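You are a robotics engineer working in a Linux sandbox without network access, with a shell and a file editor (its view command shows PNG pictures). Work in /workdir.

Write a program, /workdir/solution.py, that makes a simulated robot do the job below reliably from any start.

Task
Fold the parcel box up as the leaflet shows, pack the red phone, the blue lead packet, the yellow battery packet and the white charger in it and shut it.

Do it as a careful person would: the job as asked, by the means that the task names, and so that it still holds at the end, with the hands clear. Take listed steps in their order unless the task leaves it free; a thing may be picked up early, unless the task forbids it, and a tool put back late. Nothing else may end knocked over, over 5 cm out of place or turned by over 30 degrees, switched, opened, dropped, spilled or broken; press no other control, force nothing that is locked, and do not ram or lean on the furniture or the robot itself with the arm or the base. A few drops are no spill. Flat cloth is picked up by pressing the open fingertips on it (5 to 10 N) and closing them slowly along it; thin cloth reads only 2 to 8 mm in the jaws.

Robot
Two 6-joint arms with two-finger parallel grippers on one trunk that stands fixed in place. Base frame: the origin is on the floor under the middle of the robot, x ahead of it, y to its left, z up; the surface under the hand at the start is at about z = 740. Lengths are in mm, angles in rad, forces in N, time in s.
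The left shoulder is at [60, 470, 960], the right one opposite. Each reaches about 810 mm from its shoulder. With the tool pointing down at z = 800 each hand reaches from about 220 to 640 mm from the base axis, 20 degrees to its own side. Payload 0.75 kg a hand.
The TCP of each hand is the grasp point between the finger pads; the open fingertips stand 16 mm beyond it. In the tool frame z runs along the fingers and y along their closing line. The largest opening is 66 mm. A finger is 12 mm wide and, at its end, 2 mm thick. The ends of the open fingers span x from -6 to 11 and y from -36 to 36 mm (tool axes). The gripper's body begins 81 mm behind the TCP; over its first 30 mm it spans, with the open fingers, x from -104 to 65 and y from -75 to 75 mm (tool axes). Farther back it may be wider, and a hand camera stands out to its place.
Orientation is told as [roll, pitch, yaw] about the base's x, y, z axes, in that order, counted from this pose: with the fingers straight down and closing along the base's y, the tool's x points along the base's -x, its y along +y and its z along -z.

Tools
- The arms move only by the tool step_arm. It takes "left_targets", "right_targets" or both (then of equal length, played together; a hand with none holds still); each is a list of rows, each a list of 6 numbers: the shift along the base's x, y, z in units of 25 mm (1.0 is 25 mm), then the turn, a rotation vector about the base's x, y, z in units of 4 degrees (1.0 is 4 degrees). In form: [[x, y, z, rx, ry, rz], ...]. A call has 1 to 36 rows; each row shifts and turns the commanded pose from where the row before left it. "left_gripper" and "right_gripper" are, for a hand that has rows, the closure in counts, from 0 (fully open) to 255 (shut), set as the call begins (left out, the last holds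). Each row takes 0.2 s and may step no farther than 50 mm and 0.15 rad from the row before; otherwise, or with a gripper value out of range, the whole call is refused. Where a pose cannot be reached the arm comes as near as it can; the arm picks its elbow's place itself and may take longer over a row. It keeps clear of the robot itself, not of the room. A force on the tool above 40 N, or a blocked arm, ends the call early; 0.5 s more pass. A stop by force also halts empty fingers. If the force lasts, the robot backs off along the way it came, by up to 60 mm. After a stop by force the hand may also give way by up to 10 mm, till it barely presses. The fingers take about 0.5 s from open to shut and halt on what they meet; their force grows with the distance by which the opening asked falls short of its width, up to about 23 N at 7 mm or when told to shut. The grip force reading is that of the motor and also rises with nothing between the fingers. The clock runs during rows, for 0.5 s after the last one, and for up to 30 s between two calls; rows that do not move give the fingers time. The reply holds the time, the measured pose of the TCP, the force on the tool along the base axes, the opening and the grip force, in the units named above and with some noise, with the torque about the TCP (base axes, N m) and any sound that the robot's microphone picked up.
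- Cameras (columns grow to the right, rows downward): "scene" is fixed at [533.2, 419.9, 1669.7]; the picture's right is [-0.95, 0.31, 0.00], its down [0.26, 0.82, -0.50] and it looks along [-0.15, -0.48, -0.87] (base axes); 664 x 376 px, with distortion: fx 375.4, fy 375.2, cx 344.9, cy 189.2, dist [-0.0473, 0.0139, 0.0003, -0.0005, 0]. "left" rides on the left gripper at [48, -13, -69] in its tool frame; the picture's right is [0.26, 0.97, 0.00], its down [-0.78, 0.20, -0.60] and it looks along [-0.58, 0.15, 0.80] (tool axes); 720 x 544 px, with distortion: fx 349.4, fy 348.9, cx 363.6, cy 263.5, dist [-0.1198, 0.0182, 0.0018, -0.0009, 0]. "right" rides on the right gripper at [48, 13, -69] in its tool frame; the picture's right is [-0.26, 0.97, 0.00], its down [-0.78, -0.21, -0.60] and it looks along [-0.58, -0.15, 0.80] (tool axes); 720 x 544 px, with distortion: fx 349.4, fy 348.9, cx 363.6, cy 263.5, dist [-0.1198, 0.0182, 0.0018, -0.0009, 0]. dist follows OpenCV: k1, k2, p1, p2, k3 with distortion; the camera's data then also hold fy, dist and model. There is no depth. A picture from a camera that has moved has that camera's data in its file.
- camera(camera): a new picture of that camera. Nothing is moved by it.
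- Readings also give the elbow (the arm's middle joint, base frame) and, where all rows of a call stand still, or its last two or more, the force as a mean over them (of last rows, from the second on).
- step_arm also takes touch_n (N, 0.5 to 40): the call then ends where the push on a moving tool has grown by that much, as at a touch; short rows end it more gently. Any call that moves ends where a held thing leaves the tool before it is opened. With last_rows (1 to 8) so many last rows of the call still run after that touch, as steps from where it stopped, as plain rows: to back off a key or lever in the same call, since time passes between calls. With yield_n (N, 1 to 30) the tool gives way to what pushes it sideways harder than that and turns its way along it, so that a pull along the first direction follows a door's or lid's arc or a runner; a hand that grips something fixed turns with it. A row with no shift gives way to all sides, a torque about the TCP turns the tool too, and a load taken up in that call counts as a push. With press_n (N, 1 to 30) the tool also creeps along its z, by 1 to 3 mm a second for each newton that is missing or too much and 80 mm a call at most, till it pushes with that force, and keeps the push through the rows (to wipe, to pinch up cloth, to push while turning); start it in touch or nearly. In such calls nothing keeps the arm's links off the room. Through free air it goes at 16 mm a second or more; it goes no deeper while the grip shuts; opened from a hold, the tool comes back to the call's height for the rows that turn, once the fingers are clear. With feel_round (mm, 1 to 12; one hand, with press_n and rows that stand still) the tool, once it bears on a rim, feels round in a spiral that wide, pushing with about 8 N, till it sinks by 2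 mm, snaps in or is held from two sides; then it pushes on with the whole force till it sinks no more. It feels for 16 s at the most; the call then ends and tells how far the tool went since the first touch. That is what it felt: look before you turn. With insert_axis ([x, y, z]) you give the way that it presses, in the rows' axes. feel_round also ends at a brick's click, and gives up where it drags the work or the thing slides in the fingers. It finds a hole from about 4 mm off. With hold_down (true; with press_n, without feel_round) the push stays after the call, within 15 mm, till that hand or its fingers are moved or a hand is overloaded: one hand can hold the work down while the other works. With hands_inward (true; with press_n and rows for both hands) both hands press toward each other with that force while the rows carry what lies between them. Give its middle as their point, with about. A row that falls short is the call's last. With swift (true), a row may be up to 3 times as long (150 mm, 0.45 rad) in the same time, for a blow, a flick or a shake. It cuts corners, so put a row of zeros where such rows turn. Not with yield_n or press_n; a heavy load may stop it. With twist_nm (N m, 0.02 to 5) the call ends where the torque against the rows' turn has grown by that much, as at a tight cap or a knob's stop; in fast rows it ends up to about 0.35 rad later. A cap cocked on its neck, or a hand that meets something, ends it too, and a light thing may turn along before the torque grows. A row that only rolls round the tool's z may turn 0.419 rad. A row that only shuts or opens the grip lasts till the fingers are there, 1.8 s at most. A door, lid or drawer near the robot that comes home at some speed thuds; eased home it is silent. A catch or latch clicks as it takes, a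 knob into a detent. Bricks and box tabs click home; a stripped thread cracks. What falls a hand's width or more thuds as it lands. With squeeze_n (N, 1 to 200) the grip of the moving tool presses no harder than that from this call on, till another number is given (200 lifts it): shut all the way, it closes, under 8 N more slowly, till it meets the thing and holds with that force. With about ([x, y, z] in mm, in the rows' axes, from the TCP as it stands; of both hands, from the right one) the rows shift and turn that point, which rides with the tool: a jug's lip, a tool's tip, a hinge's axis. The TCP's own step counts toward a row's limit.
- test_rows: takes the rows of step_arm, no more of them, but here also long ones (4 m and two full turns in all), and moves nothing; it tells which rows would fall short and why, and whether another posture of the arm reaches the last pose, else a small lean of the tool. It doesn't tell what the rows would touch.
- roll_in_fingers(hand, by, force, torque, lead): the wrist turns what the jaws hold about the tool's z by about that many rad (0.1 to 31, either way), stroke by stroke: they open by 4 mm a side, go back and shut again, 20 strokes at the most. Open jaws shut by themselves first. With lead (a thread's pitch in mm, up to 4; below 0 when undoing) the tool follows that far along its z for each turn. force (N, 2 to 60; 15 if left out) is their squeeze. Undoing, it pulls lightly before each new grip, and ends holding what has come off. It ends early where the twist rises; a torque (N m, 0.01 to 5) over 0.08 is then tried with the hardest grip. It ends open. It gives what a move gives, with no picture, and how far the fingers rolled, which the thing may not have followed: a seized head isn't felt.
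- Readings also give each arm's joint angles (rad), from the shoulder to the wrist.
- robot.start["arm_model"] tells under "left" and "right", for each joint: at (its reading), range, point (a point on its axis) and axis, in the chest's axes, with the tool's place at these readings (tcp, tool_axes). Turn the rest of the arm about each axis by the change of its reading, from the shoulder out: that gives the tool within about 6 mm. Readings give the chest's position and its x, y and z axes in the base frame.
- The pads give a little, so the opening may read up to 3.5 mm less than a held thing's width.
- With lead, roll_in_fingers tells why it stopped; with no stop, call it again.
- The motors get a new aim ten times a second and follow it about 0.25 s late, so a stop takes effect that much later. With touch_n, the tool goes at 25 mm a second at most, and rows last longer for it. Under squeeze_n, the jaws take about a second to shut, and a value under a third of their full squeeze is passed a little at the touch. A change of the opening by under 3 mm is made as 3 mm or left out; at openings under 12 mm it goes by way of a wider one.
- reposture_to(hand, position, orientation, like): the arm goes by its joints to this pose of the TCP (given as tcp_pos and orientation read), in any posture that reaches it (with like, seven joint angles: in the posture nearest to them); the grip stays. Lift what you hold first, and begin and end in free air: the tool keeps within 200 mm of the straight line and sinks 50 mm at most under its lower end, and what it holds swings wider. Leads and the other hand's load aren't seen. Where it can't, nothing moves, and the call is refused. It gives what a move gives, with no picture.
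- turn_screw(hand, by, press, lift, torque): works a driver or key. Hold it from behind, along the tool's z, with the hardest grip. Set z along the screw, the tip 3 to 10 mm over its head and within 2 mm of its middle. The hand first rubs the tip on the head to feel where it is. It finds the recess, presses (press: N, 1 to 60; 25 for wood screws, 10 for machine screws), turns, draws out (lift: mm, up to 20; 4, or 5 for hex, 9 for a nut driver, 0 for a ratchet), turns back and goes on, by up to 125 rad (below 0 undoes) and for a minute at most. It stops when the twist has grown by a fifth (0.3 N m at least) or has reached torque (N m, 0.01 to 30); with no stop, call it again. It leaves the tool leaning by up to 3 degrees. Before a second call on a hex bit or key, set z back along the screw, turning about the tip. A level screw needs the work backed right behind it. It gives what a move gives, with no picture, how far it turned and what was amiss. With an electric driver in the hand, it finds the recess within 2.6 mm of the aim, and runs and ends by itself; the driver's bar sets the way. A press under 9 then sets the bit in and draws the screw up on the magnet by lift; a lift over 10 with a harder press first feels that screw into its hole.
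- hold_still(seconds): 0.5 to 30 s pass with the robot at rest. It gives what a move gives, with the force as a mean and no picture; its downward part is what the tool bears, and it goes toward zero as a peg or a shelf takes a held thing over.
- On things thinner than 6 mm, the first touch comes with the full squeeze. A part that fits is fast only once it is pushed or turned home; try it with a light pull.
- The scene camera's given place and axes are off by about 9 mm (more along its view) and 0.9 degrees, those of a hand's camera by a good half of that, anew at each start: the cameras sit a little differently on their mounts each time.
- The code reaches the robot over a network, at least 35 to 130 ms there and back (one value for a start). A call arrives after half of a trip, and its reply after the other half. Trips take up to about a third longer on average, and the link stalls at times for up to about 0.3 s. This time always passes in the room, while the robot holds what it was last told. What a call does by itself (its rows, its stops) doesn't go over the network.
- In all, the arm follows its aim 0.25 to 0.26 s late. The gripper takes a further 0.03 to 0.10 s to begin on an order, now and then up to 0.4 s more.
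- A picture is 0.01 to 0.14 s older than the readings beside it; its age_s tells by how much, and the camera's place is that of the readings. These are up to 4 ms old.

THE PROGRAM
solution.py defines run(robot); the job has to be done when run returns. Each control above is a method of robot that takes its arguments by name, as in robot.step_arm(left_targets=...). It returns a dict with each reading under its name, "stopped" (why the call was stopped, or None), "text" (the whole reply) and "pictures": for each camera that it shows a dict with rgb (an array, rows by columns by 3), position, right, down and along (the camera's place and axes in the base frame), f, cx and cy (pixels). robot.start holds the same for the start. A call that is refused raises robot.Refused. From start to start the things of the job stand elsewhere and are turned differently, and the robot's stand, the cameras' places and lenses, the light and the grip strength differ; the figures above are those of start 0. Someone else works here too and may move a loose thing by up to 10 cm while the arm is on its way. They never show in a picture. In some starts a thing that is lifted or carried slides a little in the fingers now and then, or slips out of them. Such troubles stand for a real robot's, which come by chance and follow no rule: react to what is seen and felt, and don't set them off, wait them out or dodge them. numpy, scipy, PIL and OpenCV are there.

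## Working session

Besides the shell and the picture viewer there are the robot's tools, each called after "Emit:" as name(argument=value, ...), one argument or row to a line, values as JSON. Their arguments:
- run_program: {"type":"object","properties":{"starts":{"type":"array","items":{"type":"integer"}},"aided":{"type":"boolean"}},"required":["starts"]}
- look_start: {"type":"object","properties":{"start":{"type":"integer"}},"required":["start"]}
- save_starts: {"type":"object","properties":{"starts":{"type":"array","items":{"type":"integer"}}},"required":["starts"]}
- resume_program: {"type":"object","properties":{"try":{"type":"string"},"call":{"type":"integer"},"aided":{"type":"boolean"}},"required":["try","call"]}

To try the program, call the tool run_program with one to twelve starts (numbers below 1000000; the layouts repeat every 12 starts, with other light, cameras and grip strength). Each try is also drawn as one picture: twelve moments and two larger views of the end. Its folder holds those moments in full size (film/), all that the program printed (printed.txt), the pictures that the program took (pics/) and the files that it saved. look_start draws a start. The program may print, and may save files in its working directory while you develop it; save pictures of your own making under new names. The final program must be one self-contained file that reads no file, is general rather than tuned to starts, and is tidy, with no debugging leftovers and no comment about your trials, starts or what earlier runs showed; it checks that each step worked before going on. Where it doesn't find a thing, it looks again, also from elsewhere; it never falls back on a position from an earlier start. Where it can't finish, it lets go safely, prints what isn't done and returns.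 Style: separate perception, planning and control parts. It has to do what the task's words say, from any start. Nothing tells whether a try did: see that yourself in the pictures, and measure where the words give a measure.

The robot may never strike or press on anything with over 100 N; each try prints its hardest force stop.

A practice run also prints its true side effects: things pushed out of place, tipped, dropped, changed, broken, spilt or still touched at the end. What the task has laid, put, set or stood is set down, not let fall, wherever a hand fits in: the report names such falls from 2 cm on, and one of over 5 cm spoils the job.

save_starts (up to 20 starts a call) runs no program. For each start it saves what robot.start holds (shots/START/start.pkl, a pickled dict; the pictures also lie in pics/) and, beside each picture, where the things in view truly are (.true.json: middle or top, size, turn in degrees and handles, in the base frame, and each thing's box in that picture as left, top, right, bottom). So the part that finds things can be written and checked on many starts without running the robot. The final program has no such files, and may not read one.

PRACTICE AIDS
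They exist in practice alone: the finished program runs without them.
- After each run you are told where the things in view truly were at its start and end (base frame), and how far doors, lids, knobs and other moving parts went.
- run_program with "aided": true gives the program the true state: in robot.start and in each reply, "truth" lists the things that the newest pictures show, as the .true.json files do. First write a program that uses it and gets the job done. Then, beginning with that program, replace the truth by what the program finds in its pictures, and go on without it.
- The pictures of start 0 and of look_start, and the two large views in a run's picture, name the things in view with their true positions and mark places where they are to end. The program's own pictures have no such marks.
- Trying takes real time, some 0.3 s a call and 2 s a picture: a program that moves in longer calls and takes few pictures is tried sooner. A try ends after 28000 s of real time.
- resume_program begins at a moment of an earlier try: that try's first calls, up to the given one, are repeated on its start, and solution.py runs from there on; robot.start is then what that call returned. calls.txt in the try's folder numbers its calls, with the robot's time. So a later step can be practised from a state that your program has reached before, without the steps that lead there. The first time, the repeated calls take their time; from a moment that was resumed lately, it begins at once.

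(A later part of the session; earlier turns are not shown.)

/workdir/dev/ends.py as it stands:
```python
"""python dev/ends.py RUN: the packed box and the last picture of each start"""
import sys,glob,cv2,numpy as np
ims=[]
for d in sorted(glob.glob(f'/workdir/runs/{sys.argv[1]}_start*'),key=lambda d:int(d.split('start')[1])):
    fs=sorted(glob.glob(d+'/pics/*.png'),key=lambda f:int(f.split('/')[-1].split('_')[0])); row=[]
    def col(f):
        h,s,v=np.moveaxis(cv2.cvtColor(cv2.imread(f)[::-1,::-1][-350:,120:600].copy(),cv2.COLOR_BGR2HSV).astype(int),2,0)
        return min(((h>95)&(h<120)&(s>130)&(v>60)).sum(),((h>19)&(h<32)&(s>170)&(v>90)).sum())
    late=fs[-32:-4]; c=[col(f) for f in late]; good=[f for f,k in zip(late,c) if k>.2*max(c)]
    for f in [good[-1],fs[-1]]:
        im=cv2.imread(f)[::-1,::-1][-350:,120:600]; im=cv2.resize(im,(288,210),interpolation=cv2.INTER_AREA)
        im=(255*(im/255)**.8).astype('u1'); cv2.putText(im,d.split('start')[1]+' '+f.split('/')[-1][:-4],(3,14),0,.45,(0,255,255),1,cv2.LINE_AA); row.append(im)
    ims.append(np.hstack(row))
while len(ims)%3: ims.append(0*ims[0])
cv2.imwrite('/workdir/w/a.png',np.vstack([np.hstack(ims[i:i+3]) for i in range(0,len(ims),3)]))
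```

```bash
cd /workdir && python dev/ends.py 085 && cat runs/085_start750005/printed.txt | tail -20; grep -n -iE "stopped|limit" runs/085_start750005/calls.txt | cut -c1-260 | head -30
```

```text
Trying again: the red phone has been moved.
Trying again: stopped in row 7 (right hand): the force on the tool passed its limit at 45 N.
Trying again: stopped in row 5 (right hand): the force on the tool passed its limit at 41 N.
Trying again: stopped in row 5 (right hand): the force on the tool passed its limit at 40 N.
Trying again: stopped in row 5 (right hand): the force on the tool passed its limit at 41 N.
The box is packed and shut.
```

View /workdir/w/a.png

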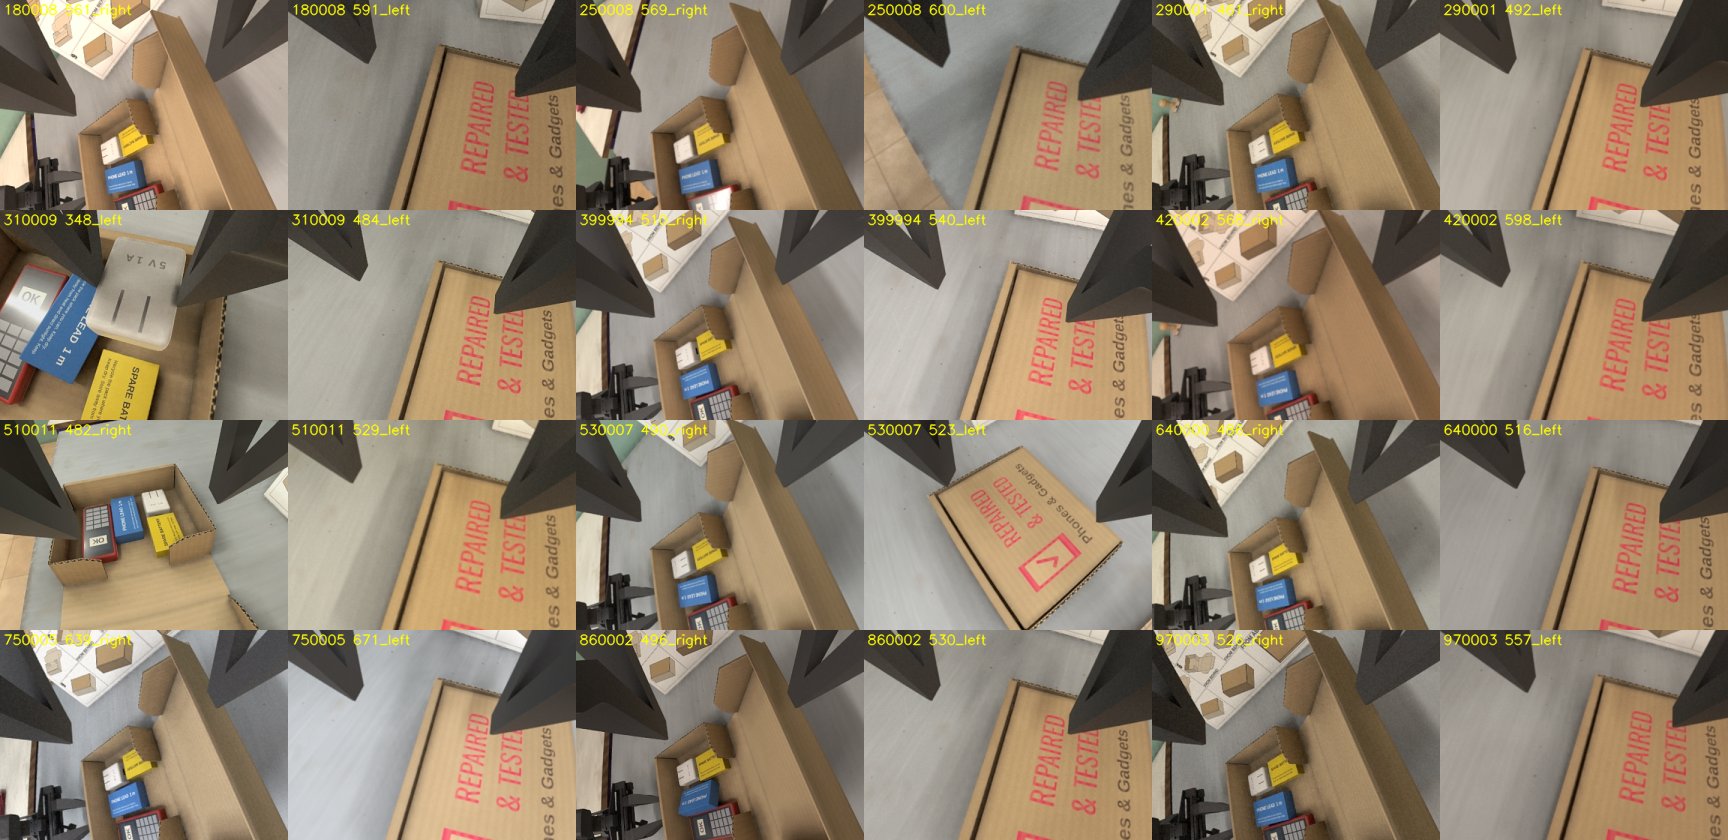

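View /workdir/runs/085_start750005/film.png

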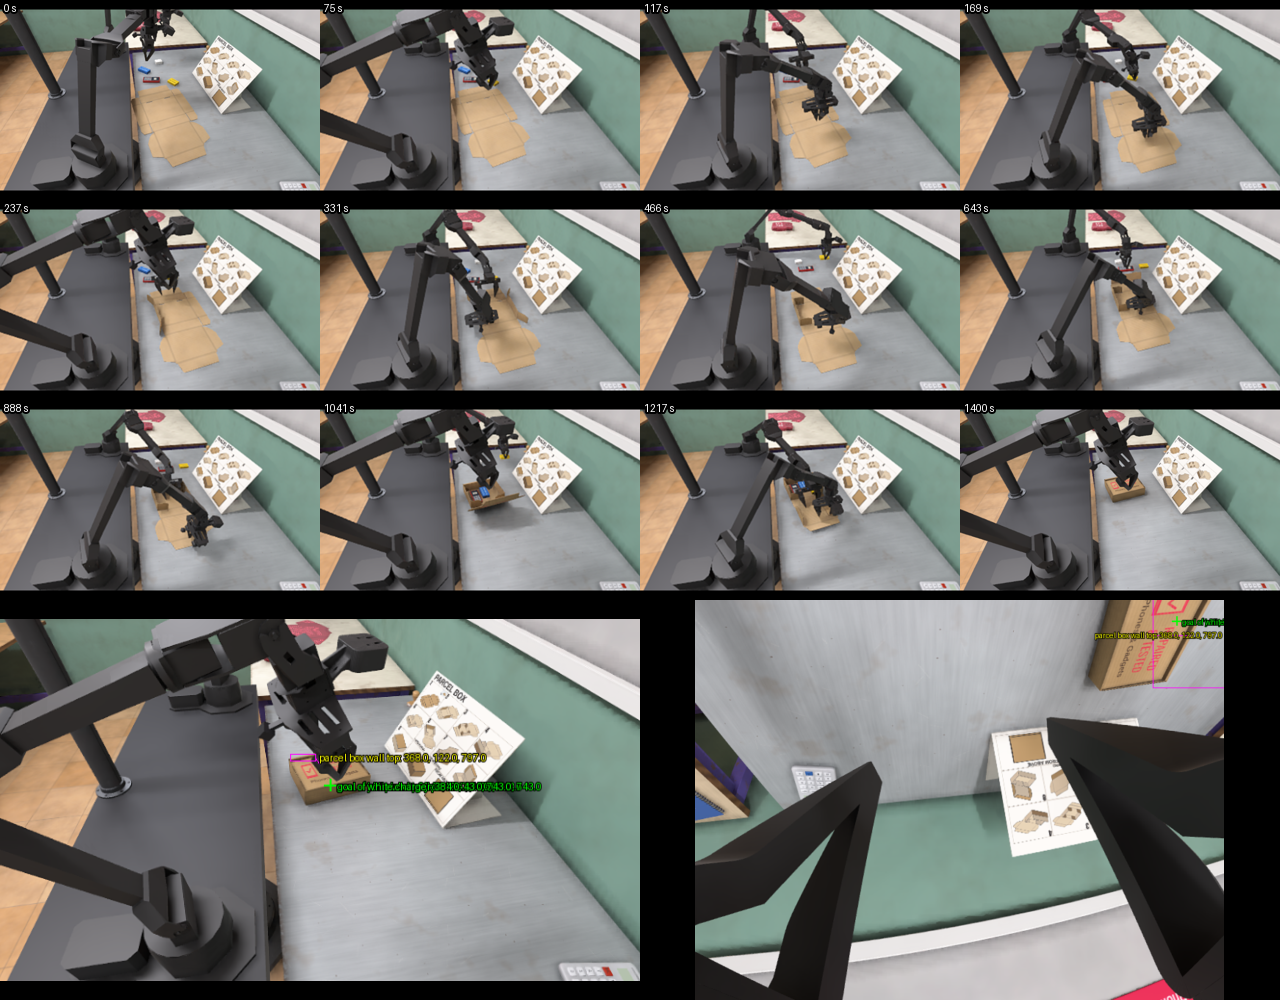

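```bash
cd /workdir && ls runs/085_start750005/; head -c 1500 runs/085_start750005/calls.txt; echo; ls runs/085_start750005/pics | wc -l; ls dev; wc -l src/*
```

```text
calls.txt
film
film.png
pics
printed.txt
solution.py
1 8.1 s step_arm
2 8.1 s camera
3 12.2 s step_arm
4 12.3 s camera
5 20.3 s step_arm
6 20.3 s camera
7 24.5 s step_arm
8 24.6 s camera
9 27.4 s step_arm
10 27.5 s camera
11 31.8 s step_arm
12 31.9 s camera
13 36.2 s step_arm
14 36.3 s camera
15 68.1 s step_arm
16 75.2 s step_arm
17 75.3 s camera
18 78.8 s step_arm
19 78.8 s camera
20 82.3 s step_arm
21 82.3 s camera
22 85.9 s step_arm
23 85.9 s camera
24 89.3 s step_arm
25 90.9 s step_arm
26 92.7 s step_arm
27 96.7 s step_arm
28 96.8 s camera
29 99.1 s step_arm
30 99.1 s camera
31 100.8 s step_arm
32 100.9 s camera
33 103.5 s step_arm
34 103.6 s camera
35 107.3 s step_arm
36 108.8 s step_arm
37 110.4 s step_arm
38 111.4 s step_arm
39 114.0 s step_arm
40 116.5 s step_arm
41 116.6 s camera
42 122.6 s step_arm
43 122.7 s camera
44 124.2 s step_arm
45 126.0 s step_arm
46 127.8 s step_arm
47 130.0 s step_arm
48 131.6 s step_arm
49 133.3 s step_arm
50 135.5 s step_arm
51 136.7 s step_arm
52 139.7 s step_arm
53 147.6 s step_arm
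54 151.1 s step_arm
55 151.2 s camera
56 152.9 s step_arm
57 154.7 s step_arm
58 158.7 s step_arm
59 158.8 s camera
60 160.5 s step_arm
61 162.3 s step_arm
62 164.6 s step_arm
63 165.8 s step_arm
64 168.8 s step_arm
65 171.7 s step_arm
66 171.8 s camera
67 176.7 s step_arm
68 176.8 s camera
69 178.5 s step_arm
70 180.5 s step_arm
71 188.4 s step_arm
72 189.1 s step_arm
73 189.2 s camera
74 190.8 s step_arm
75 192.7 s step_arm
76 194.3 s step_arm
77 200.5 s step_arm
78 202.4 s step_arm
79 204.7 s step_arm
80 20
298
__pycache__
build.py
cam.py
clear.py
close_ok.py
ctl.py
dbg72.py
dbgbal.py
dbgmap.py
dry.py
dry2.py
ed.py
ends.py
evalu.py
exp.py
exp_survey.py
flatfit.py
hook.py
kin.py
lg.py
lib.py
mc.py
pics.py
refind.py
relook.py
resurvey.py
resurvey2.py
sheet.py
snap.py
state.py
t1.py
t2.py
t3.py
t4.py
t5.py
t6.py
t7.py
t8.py
veto.py
   317 src/a_model.py
   737 src/b_perception.py
   617 src/c_moves.py
   458 src/c_plans.py
   474 src/d_control.py
   212 src/e_job.py
  2815 total
```

```bash
cd /workdir && cat src/e_job.py
```

```text
# ======================================================================================
# The job
# ======================================================================================

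# Postures from which the hand cameras see the whole table: hand, place of the tip, azimuth and lean.
SURVEY = (("right", (450, -100, 1000), 180, 0), ("right", (420, -400, 1050), 90, 0), ("right", (380, -260, 1050), -90, 0),
          ("left", (420, 60, 1000), -90, 5), ("left", (380, 330, 1040), -90, 0), ("left", (480, 200, 1040), 0, 0),
          ("left", (430, 150, 1040), 90, 0))


class Job:
    """Goes through the steps, checks each, and does again what hasn't worked."""

    def __init__(self, robot):
        self.rig, self.belief = Rig(robot), Belief()
        self.planner = Planner(self.belief)
        self.hands = Hands(self.rig, self.belief, self.planner)

    def overviews(self, stops, lower=0):
        for side, tip, azimuth, lean in stops:
            self.hands.travel(side, joints_for(side, Pose(tip - lower * UP, tool(azimuth, lean))), OPEN)
            yield self.rig.view(side)

    def survey(self):
        """Calibrates the cameras and finds the blank, the table and the things."""
        views = [self.rig.view(side, self.rig.robot.start) for side in SIDES]
        for view in views:
            self.belief.fit_fingers(view)
        prior = self.belief.x.copy(), self.belief.P.copy()
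        for lower in (0, 40):
            self.belief.x, self.belief.P = prior[0].copy(), prior[1].copy()
            views = views[-2:] + list(self.overviews(SURVEY, lower))
            self.rig.balance(views)
            if self.belief.find_blank(views) > 100:
                break
        else:
            raise Trouble("the flat box is nowhere to be seen")
        self.belief.map_table(views)
        for name in THINGS:
            self.belief.find(name, views)
        self.belief.map_table(views)

    def close_views(self, point):
        side = min(SIDES, key=lambda side: np.linalg.norm(self.hands.tip(side).p - point))
        for _ in itertools.chain([None], self.hands.tour(side, point, 3)):
            yield self.hands.observe(side)[0]

    def locate(self, name):
        """Looks for a thing whose place isn't known: first where it was last seen, then everywhere."""
        if name in self.belief.things or name in self.belief.packed:
            return
        point = np.r_[self.belief.last_seen.get(name, self.belief.spot)[:2], self.belief.x[HEIGHT]]
        views = itertools.chain(self.close_views(point), self.overviews(SURVEY[::-1], 30))
        if not any(self.belief.find(name, [view]) for view in views):
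            raise Trouble(f"the {name} is nowhere to be seen")

    def bring_near(self, name):
        """Pulls a thing to where a hand can take it, if need be; returns whether one can now."""
        for _ in range(3):
            pull = self.planner.pull_home if self.belief.in_box(self.belief.things[name]) else self.planner.pull
            plan = not self.planner.grasps(name) and pull(name)
            if not plan:
                break
            self.hands.pull(name, *plan)
            self.belief.forget(name)
            self.locate(name)
        return bool(self.planner.grasps(name))

    def out_of_reach(self, name):
        """The trouble with a thing that no hand can take. Its place is forgotten, so that it is looked for anew."""
        self.belief.forget(name)
        return Trouble(f"no hand can take the {name}")

    def move_aside(self, name, spots, handiness=4):
        """Takes a thing to a place that is clear of the box at all these spots."""
        if not self.bring_near(name):
            raise self.out_of_reach(name)
        grasp, spot = self.planner.free_spot(name, spots, handiness)
        self.hands.take(name, grasp)
        self.hands.lay(name, grasp, spot)

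    def arrange(self, steps):
        """Brings the box to where the first step, and as many after it as can be, is within reach; returns its script."""
        drags = 0
        for _ in range(12):
            goal, script, blocked = self.planner.work_spot(steps, drags)
            if script and not blocked:
                return script
            spots = [self.belief.spot]
            if goal is not None:
                holds, way, crossed = self.planner.drag(goal)
                blocked, spots = blocked | crossed, [*way, goal]
            for side in SIDES:
                self.hands.withdraw(side)
            if blocked:
                self.move_aside(next(name for k, name in enumerate(THINGS) if blocked >> k & 1), spots)
            else:
                self.hands.drag(holds, way)
                drags += 1
        raise Trouble("the box can't be brought within reach")

    def recover(self, trouble, hinges=()):
        """Lets go after a mishap and finds out how things stand; returns whether these hinges could be made out."""
        print(f"Trying again: {trouble}.")
        self.let_go()
        self.belief.loosen(SPOT, (6, 6, 3))
        self.belief.suppose({name: (LOWEST[name], self.belief.angle(name), 124) for name in hinges})
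        for side, names in [("left", ())] + [(side, hinges) for side in SIDES if hinges]:
            with contextlib.suppress(Trouble):
                self.hands.look(side, names)
        for name in THINGS:
            with contextlib.suppress(Trouble):
                self.locate(name)
        guesses = {name: self.belief.unsure.pop(name).angle for name in hinges if name in self.belief.unsure}
        for name, angle in guesses.items():
            self.belief.expect(name, angle, 8)
        self.hands.angles.update(guesses)
        return not guesses

    def ready(self, steps):
        """Arranges all for the first of these steps, in spite of mishaps; returns its script."""
        for _ in range(6):
            try:
                return self.arrange(steps)
            except Trouble as trouble:
                self.recover(trouble)
        return self.arrange(steps)

    def fold(self, steps):
        """Does the first of these steps."""
        step, self.rig.effort = steps[0], 1.0
        for attempt in range(7):
            script = self.ready(steps)
            try:
                self.hands.perform(script(self.hands.angles))
            except Trouble as trouble:
                if not (self.recover(trouble, list(step.least)) and step.angles_tell):
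                    continue
            if all(self.belief.angle(name) >= least - min(3 * attempt, 6) for name, least in step.least.items()):
                return
        raise Trouble(f"could not {step.name}")

    def pack_next(self, patient):
        """Packs the first thing that can be taken; one that only a slanting hand reaches is first laid nearer.

        A thing that has fallen into the box comes first: as long as patience lasts, it is taken up and set down anew."""
        for name in THINGS:
            self.locate(name)
        things = self.belief.things
        waiting = sorted((name for name in THINGS if name in things), key=lambda name: not self.belief.in_box(things[name]))
        if self.belief.in_box(things[waiting[0]]) and not (patient and self.bring_near(waiting[0])):
            print(f"The {waiting[0]} has fallen into the box and can't be taken up again; it stays as it lies.")
            return self.belief.count_as_packed(waiting[0])
        name = next((name for name in waiting if self.bring_near(name)), None)
        if name is None:
            raise self.out_of_reach(waiting[0])
        if all(grasp.lean > 15 for grasp in self.planner.grasps(name)):
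            self.move_aside(name, [self.belief.spot], 30)
        steps = [self.planner.stow_step(other) for other in sorted(waiting, key=name.__ne__)]
        if not steps[0].options:
            raise self.out_of_reach(name)
        self.hands.perform(self.arrange([step for step in steps if step.options])(self.hands.angles))
        self.belief.last_seen[name] = self.belief.spot
        self.locate(name)
        if self.belief.in_box(things[name]):
            self.belief.count_as_packed(name)

    def pack(self):
        self.let_go()
        for attempt in range(20):
            try:
                self.pack_next(attempt < 14)
            except Trouble as trouble:
                self.recover(trouble)
            if len(self.belief.packed) == len(THINGS):
                return
        raise Trouble("could not pack the " + " and the ".join(name for name in THINGS if name not in self.belief.packed))

    def let_go(self):
        """Empties the hands and backs them away; one that is in the other's way gets a second turn."""
        for side in SIDES * 2:
            with contextlib.suppress(Stopped):
                self.hands.release(side)

    def tasks(self):
        """All that has to be done, in order, as (name, function)."""
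        yield "find the box and the things", self.survey
        for k, step in enumerate(FOLDING):
            yield step.name, lambda k=k: self.fold(FOLDING[k:])
        yield "pack the things", self.pack
        for k, step in enumerate(CLOSING):
            yield step.name, lambda k=k: self.fold(CLOSING[k:])


def run(robot):
    job = Job(robot)
    tasks = list(job.tasks())
    try:
        while tasks:
            tasks[0][1]()
            del tasks[0]
        print("The box is packed and shut.")
    except (Trouble, robot.Refused) as trouble:
        print(f"Giving up: {trouble}. Not done: {'; '.join(name for name, _ in tasks)}.")
    try:
        job.let_go()
        for side in SIDES:
            job.hands.park(side)
    except (Trouble, robot.Refused) as trouble:
        print(f"The hands stay where they are: {trouble}.")
```

```bash
cd /workdir && sed -n 1,330p src/c_moves.py
```

```text
# ======================================================================================
# Planning: what the hands do at each fold
#
# A script is a generator of the actions below, told in the box frame. It reads the hinge angles from a dict that
# is kept up to date while it runs, so the same script can be rehearsed and then performed.
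# ======================================================================================

# A pose of the tip, and a force to push with at a point of the tip frame.
Aim = namedtuple("Aim", "p R force point")
# Goes to an aim through free air and looks at the box from there.
Approach = namedtuple("Approach", "side aim grip")
# Follows the aims at pace (mm a row) and stays for wait (s). A free move ends out of touch.
Move = namedtuple("Move", "side aims grip squeeze pace wait free", defaults=(None, None, 8, 0, False))
# Presses harder, along the aim's force at first, till the hand is at the aim, and stays there.
Push = namedtuple("Push", "side aim wait")
# Presses a panel onto the table with both fingertips and stays so.
Hold = namedtuple("Hold", "side panel x y azimuth lean spin width force", defaults=(0, OPEN, 19))
# Takes a hand out of the way.
Leave = namedtuple("Leave", "side")
# Tells for some hinges the lowest, likeliest and highest angle that they may have now. Given CLICK, it holds only if
# one has been heard; given a side, only if that hand has got to its aim.
Expect = namedtuple("Expect", "ranges given", defaults=(None,))
# Looks, from elsewhere if need be, till these hinges' angles are known.
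Look = namedtuple("Look", "side hinges", defaults=((),))
# Picks a thing up from wherever it lies.
Take = namedtuple("Take", "name grasp")

CLICK = "click"
MIDDLE = (TIP_MIDDLE, 0, 0)
SHUT = 0.0
SKIN = CARD / 2


def aim_at(p, R, point=MIDDLE, force=(0, 0, 0)):
    """The aim that puts a point of the tip frame at p, pushing there with the force."""
    return Aim(np.asarray(p, float) - R @ point, R, np.asarray(force, float), np.asarray(point, float))


def carried(frame, aim):
    return Aim(*compose(frame, aim), frame.R @ aim.force, aim.point)


def raised(aim, height):
    return Aim(aim.p + height * UP, aim.R, np.zeros(3), aim.point)


def backed(aim, distance):
    return Aim(aim.p - distance * aim.R[:, 2], aim.R, np.zeros(3), aim.point)


def tool(azimuth, lean=0, spin=0):
    """The fingers lean toward the azimuth, their closing line level; with no spin the camera looks that way too."""
    return yaw(azimuth) @ pitch(-lean) @ yaw(spin) @ DOWN


def along(radius, angle, behind=0.0):
    """The point (u, z) that far along a panel raised by the angle, and behind it on its outer side."""
    c, s = cos_sin(angle)
    return np.array([radius * c + behind * s, radius * s - behind * c])


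class Plane:
    """Aims in the upright plane across a hinge: u runs outward from the hinge, z up from it.

    The fingers close along u. Roll tips the wrist inward; pad tells how far outward from between the fingers
    the meant point lies; flip turns the hand about its fingers by that many quarter turns, about one either way."""

    def __init__(self, side, hinge, azimuth, flip):
        self.side, self.azimuth, self.flip = side, azimuth, flip
        self.origin, self.outward = np.r_[hinge, SKIN], np.r_[cos_sin(azimuth), 0]

    def aim(self, point, roll, pad, push=(0, 0)):
        R = yaw(self.azimuth) @ pitch(-roll) @ tool(90 * self.flip)
        return aim_at(self.origin + point[0] * self.outward + point[1] * UP, R, (TIP_MIDDLE, -np.sign(self.flip) * pad, 0),
                      push[0] * self.outward + push[1] * UP)


def flattened(hold):
    """The hinges that a hold takes down with it."""
    return [name for name in ("back wall", "lid") if hold.panel in carried_by(name)]


def hold_aim(hold, angles, gap=0.0, force=0.0):
    corner = (TIP_MIDDLE if not hold.lean else TIP_BACK if hold.spin else TIP_FRONT, 0, 0)
    point = place(panel_poses(angles)[hold.panel], [(hold.x, hold.y, CARD + gap)])[0] if angles else (hold.x, hold.y, CARD + gap)
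    return aim_at(point, tool(hold.azimuth, hold.lean, hold.spin), corner, (0, 0, -force))


def landing(angles, hold):
    """Brings a hand down for a hold."""
    def at(share, gap=0.0, force=0.0):
        return hold_aim(hold, {name: share * angles[name] for name in flattened(hold)}, gap, force)

    yield Approach(hold.side, raised(at(1, 8), 55), hold.width)
    yield Move(hold.side, [at(1, 8)], pace=12, free=True)
    if sum(angles[name] for name in flattened(hold)) > 3:
        yield Move(hold.side, [at(share) for share in (1, 0.8, 0.6, 0.4, 0.2, 0.05)], pace=10)
    yield Move(hold.side, [at(0), at(0, 0, hold.force)], pace=4)
    yield Expect({name: (0, 0, 0) for name in flattened(hold) if angles[name] > 1})


def pinch_up(angles, hinge, plane, length, inset, roll=32):
    """Starts a crease: one fingertip presses just inside it, the other squeezes the panel's edge and lifts it."""
    side, span = plane.side, length + inset - 2

    def at(roll, width, force=0, rise=0, pull=0):
        return plane.aim((-inset - 1, SKIN + rise), roll, -width / 2 - 1, (-pull, -force))

    for _ in range(3):
        if angles[hinge] < 7:
            yield Approach(side, at(-2, OPEN, rise=45), OPEN)
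        if angles[hinge] >= 7:
            return
        yield Move(side, [at(-2, OPEN, rise=8)], pace=12, free=True)
        yield Move(side, [at(-2, OPEN), at(-2, OPEN, 20)], pace=3)
        yield Move(side, [at(-2, span + 2, 22, pull=4)], span - 18, 18, wait=0.8)
        yield Move(side, [at(0.6 * roll, span - 1, 20, pull=4), at(roll, span - 3, 18, pull=3)], wait=4)
        yield Move(side, [at(0.7 * roll, span, 8), at(0.4 * roll, span, 4)], squeeze=6)
        yield Move(side, [at(0.2 * roll, OPEN, rise=3), at(-2, OPEN, rise=8), at(-2, OPEN, rise=45)], OPEN, free=True)
        yield Expect({hinge: (-2, 14, 36)})
        yield Look(side, [hinge])
    if angles[hinge] < 7:
        raise Trouble(f"the {hinge} does not come up")


def sweep_over(plane, length, start, end, radius, width=OPEN, roll=-2):
    """Takes a raised panel by its edge with the outer finger's pad, and over to the end angle."""
    def at(point):
        return plane.aim(point, roll, width / 2)

    height, start = along(length, start)[1], start if start > 45 else min(start, 12)
    edge = along(length, start)
    beside = np.array([edge[0] + 9, max(edge[1] - 12, 1)])
    yield Approach(plane.side, at((beside[0], height + 32)), width)
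    yield Move(plane.side, [at(beside + (0, 10))], pace=12, free=True)
    path = [beside]
    for angle in [*np.arange(start, end - 3, 10), end]:
        if angle <= 90:
            u, z = along(length - 7, angle)
            path.append((u, max(z - 1.5 * (length - 7 - radius), 1)))
        else:
            path.append(along(radius, angle, SKIN))
    yield Move(plane.side, [at(point) for point in path], pace=9)


def overfold(angles, hinge, plane, length, upright, rest):
    """Folds a panel so far past the rest angle that it springs back to it."""
    radius, end = length - 12, min((rest + 1) / 0.6, 172)
    yield from sweep_over(plane, length, angles[hinge], end, radius)
    yield Push(plane.side, plane.aim(along(radius, end, SKIN), -2, OPEN / 2, along(1, end + 90)), 6)
    back = [along(radius, angle, 3) for angle in np.arange(end - 20, 105, -20)]
    back += [(-upright, radius), (-upright, length + 8), (15, length + 45)]
    yield Move(plane.side, [plane.aim(point, -2, OPEN / 2) for point in back], pace=14, free=True)
    yield Expect({hinge: (min(angles[hinge], 70) - 20, rest, 120)})


def fold_side(angles, sx, hold, flip):
    name, ears = side_name(sx), [ear_name(sx, sy) for sy in (1, -1)]
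    plane = Plane(OTHER[hold.side], (sx * SIDE_X, -52 * np.sign(hold.y)), 90 - 90 * sx, flip)
    rest = 90.5 if angles[name] < 70 else 93
    yield hold
    yield from pinch_up(angles, name, plane, SIDE_LENGTH, 5.5)
    yield from overfold(angles, name, plane, SIDE_LENGTH, 8, rest)
    yield Expect({ear: (-50, -20, 6) for ear in ears})
    yield Look(plane.side, [name])


def fold_ear(angles, sx, sy, hold, lean):
    """Swings an ear in with one finger, then pinches it against its side so that it comes to rest square."""
    side, name, R = OTHER[hold.side], ear_name(sx, sy), tool(-90 * sy, lean)

    def at(inward, forward, pad, height=15):
        point = (sx * (SIDE_X - inward), sy * (EAR_Y - forward), height)
        return aim_at(point, R, (TIP_BACK, sx * sy * pad, 0))

    def behind_ear(angle, gap=SKIN, height=15):
        reach, inward = along(42, angle, gap)
        return at(inward, -reach, OPEN / 2, height)

    yield hold
    yield Look(side, [name])
    if angles[name] < 50:
        yield Approach(side, behind_ear(angles[name], 14, 85), OPEN)
        yield Move(side, [behind_ear(angles[name], 14)], pace=12, free=True)
        yield Move(side, [behind_ear(angle) for angle in np.linspace(angles[name], 108, 9)], pace=10, wait=1.2)
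        yield Move(side, [at(40, -66, OPEN / 2)], pace=12)
    else:
        yield Approach(side, at(30, -66, -OPEN / 2, 85), OPEN)
    yield Move(side, [at(30, forward, -OPEN / 2) for forward in (-66, 0, 30)], pace=12)
    yield Move(side, [at(10 - SKIN, 38, 0)], 20, wait=6)
    straighten = [at(inward, 45, OPEN / 2, height) for inward, height in ((-8, 45), (4, 45), (4, 45), (-4, 50), (-4, 100))]
    yield Move(side, [at(20, 45, 0), *straighten], OPEN, pace=12, free=True)
    yield Expect({side_name(sx): (70, 89, 104), name: (LOWEST[name], 89, 120)})
    yield Look(side, [side_name(sx), name])


def crease_inner_wall(angles, hold, flip):
    """Folds the inner wall flat onto the front wall, which breaks both creases of the wall's top."""
    side = OTHER[hold.side]
    yield hold
    yield from pinch_up(angles, "inner wall", Plane(side, (0, TOP_Y), -90, flip), TOP_Y - INNER_EDGE, 1, 29)
    plane = Plane(side, (0, INNER_Y), -90, flip)
    yield from sweep_over(plane, INNER_Y - INNER_EDGE, angles["wall top"] + angles["inner wall"], 85, 38)

    def at(angle, force=0):
        return plane.aim(along(34, angle) + (0, 2), -5, 19, (0, -force))

    yield Move(side, [at(85)], 38, wait=0.4)
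    yield Move(side, [*map(at, range(105, 166, 15)), at(177, 4), at(177, 16)], pace=10, wait=5)
    yield Move(side, [*map(at, (170, 150, 120, 100)), plane.aim((-6, 100), -5, 19)], pace=14, free=True)
    yield Expect({"wall top": (11, 11, 11), "inner wall": (30, 89, 120)})
    yield Look(side, ["inner wall"])


def strip_point(wall, top, inner, radius, behind=0.0):
    """A point of the inner wall, seen from the front crease; the angles are counted from the table."""
    return along(FRONT_Y - TOP_Y, wall) + along(TOP_Y - INNER_Y, top) + along(radius, inner, behind)


def raise_front_wall(angles, hold, flip):
    """Takes the upright inner wall by its faces and pulls the front wall up by it."""
    side = OTHER[hold.side]
    plane = Plane(side, (0, FRONT_Y), -90, flip)

    def at(wall, inner=90, force=0, rise=0):
        return plane.aim(strip_point(wall, wall + 8, inner, 35) + (0, rise), inner - 90, 0, along(force, wall + 90))

    yield hold
    wall, inner = angles["front wall"], angles["front wall"] + angles["wall top"] + angles["inner wall"]
    yield Approach(side, raised(at(wall, (inner + 90) / 2), 60), OPEN)
    yield Move(side, [at(wall, (inner + 90) / 2)], free=True)
    yield Move(side, [at(wall)], SHUT, wait=1.2)
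    pulls = [(5, 90, 4), (15, 90, 7), (30, 90, 5), (45, 90, 4), (60, 90, 3), (75, 88, 3), (85, 86, 3)]
    yield Move(side, [at(*pull) for pull in pulls if pull[0] > wall], pace=6, wait=3)
    yield Move(side, [at(60), at(50)], pace=10)
    yield Move(side, [at(50), at(50), plane.aim((15, 85), 0, 0), plane.aim((15, 135), -5, 0)], OPEN, pace=15, free=True)
    yield Expect({"front wall": (0, 46, 76), "inner wall": (0, 32, 110)})
    yield Look(side, ["front wall", "inner wall"])


def roll_over(angles, plane):
    """Rolls the inner wall over the ears, and closes the fingers on the double wall."""
    wall, inner = angles["front wall"], angles["front wall"] + angles["wall top"] + angles["inner wall"]
    side, opening = plane.side, 43

    def on_inner_wall(wall, inner, gap=0):
        return plane.aim(along(59, wall) + along(np.interp(inner, (110, 165), (38, 31)), inner, gap), -18, -opening / 2 - 2)

    def on_front_wall(wall, gap=0):
        return plane.aim(along(44, wall, SKIN + gap), np.interp(wall, (45, 89), (-55, -18)), opening / 2)

    if inner < 120:
        yield Approach(side, raised(on_inner_wall(wall, inner, 20), 45), opening)
        yield Move(side, [on_inner_wall(wall, inner, 20)], pace=15, free=True)
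        turns = [(wall + 5, inner), (70, 110), (85, 140), (89, 165), (89, 187)]
        yield Move(side, [on_inner_wall(max(wall, pair[0]), max(inner, pair[1])) for pair in turns])
    else:
        yield Approach(side, backed(on_front_wall(wall, 8), 70), opening)
        yield Move(side, [on_front_wall(angles["front wall"], 8), *map(on_front_wall, np.linspace(wall, 89, 5))])
    for width, height, roll in ((35, 42, -18), (31, 34, -18), (25, 29, -14), (17, 24, -6)):
        yield Move(side, [plane.aim((SKIN, height), roll, width / 2, (-3, -2))], width, wait=0.4)


def lock_front_wall(angles, hold, flip, press_roll, press_flip):
    """Pinches the double wall, and presses its tabs home with the other hand.

    Meanwhile the pinch is eased, so that it slides down and draws the inner wall along. Till the tabs click, this is
    done again with more force and from a new pinch. A last press on the top's inner edge seats them fully."""
    side, helper = OTHER[hold.side], hold.side
    plane = Plane(side, (-12, FRONT_Y), -90, flip)

    def on_top(height, force=0, behind=0):
        return Plane(helper, (88, FRONT_Y + 4.5 + behind), 180, press_flip).aim((0, 60 + height), press_roll, 0, (0, -force))

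    if angles["front wall"] < 80 or angles["wall top"] + angles["inner wall"] < 130:
        yield hold
        yield from roll_over(angles, plane)
    else:
        yield Approach(side, plane.aim((-3.3, 115), 0, 0), 50)
        yield Move(side, [plane.aim((-6, 22), 0, 0)], pace=10, free=True)
    yield Move(side, [plane.aim((SKIN, 20), 0, 5, (-2, 0))], SHUT, wait=1.4)
    pinch = plane.aim((-1, 22), 0, 4, (0, -8))
    yield Move(side, [pinch], wait=0.4)
    yield Expect({"front wall": (90, 90, 90), "wall top": (58, 58, 58), "inner wall": (-45, 121, 123)})
    yield Approach(helper, on_top(30, behind=45), OPEN)
    for force in (24, 27, 29, 30) if angles["inner wall"] > 100 else ():
        yield Expect({"inner wall": (121, 121, 121)})
        yield Move(helper, [on_top(14), on_top(8)], SHUT, free=True)
        if force > 24:
            yield Move(side, [plane.aim((SKIN, 30), 0, 7, (-2, 0))], 14, wait=0.8)
        yield Move(helper, [on_top(0), on_top(-1, 12)], pace=4)
        if force > 24:
            yield Move(side, [plane.aim((SKIN, 30), 0, 5, (-2, 0))], SHUT, wait=1)
        yield Move(helper, [on_top(-2, force)], pace=4, wait=0.4)
        for squeeze in (12, 7, 3):
            if angles["wall top"] < 80:
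                yield Move(side, [pinch], SHUT, squeeze, wait=0.8)
                yield Expect({"wall top": (86, 86, 86), "inner wall": (93, 93, 93)}, CLICK)
        if angles["wall top"] > 80:
            yield Move(helper, [on_top(-3, force)], pace=4, wait=0.4)
            yield Move(side, [plane.aim((-3.3, 22), 0, 0)], 30, wait=0.4)
            yield Move(helper, [on_top(-3), on_top(5), on_top(5, 0, 5), on_top(-1, 8, 5), on_top(-2, 22, 5)], pace=4, wait=0.4)
            yield Move(helper, [on_top(-2, 0, 5), on_top(16), on_top(30, behind=45)], pace=12, free=True)
            yield Leave(helper)
            yield Move(side, [plane.aim((-3.3, 115), 0, 0)], pace=15, free=True)
            yield Expect({"front wall": (30, 90, 94)})
            break
        yield Move(side, [pinch], SHUT, wait=0.8)
        yield Move(helper, [on_top(-3), on_top(16), on_top(30, behind=45)], pace=12, free=True)
    else:
        yield from landing(angles, hold)
        yield Move(side, [plane.aim(point, 0, 0) for point in ((10, 30), (25, 70), (25, 150))], OPEN, pace=10, free=True)
        yield Expect({"front wall": (30, 51, 94), "wall top": (10, 38, 60), "inner wall": (25, 64, 125)})
    yield Look(side, ["front wall", "wall top", "inner wall"])


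def lid_point(wall, lid, radius, behind=SKIN):
    """A point of the lid, seen from the back crease; lid is the angle of its own crease."""
    return along(LID_Y - BACK_Y, wall) + along(radius, wall + lid, behind)


def raise_back_wall(angles, hold, flip):
    """Scoops the lid up by its flap till the back wall stands and the lid's crease is broken."""
    side = OTHER[hold.side]
    plane = Plane(side, (0, BACK_Y), 90, flip)
    yield hold
    if angles["back wall"] + angles["lid"] < 4:
        yield from pinch_up(angles, "flap", Plane(side, (0, FLAP_Y), 90, flip), FLAP_EDGE - FLAP_Y, 10)
```

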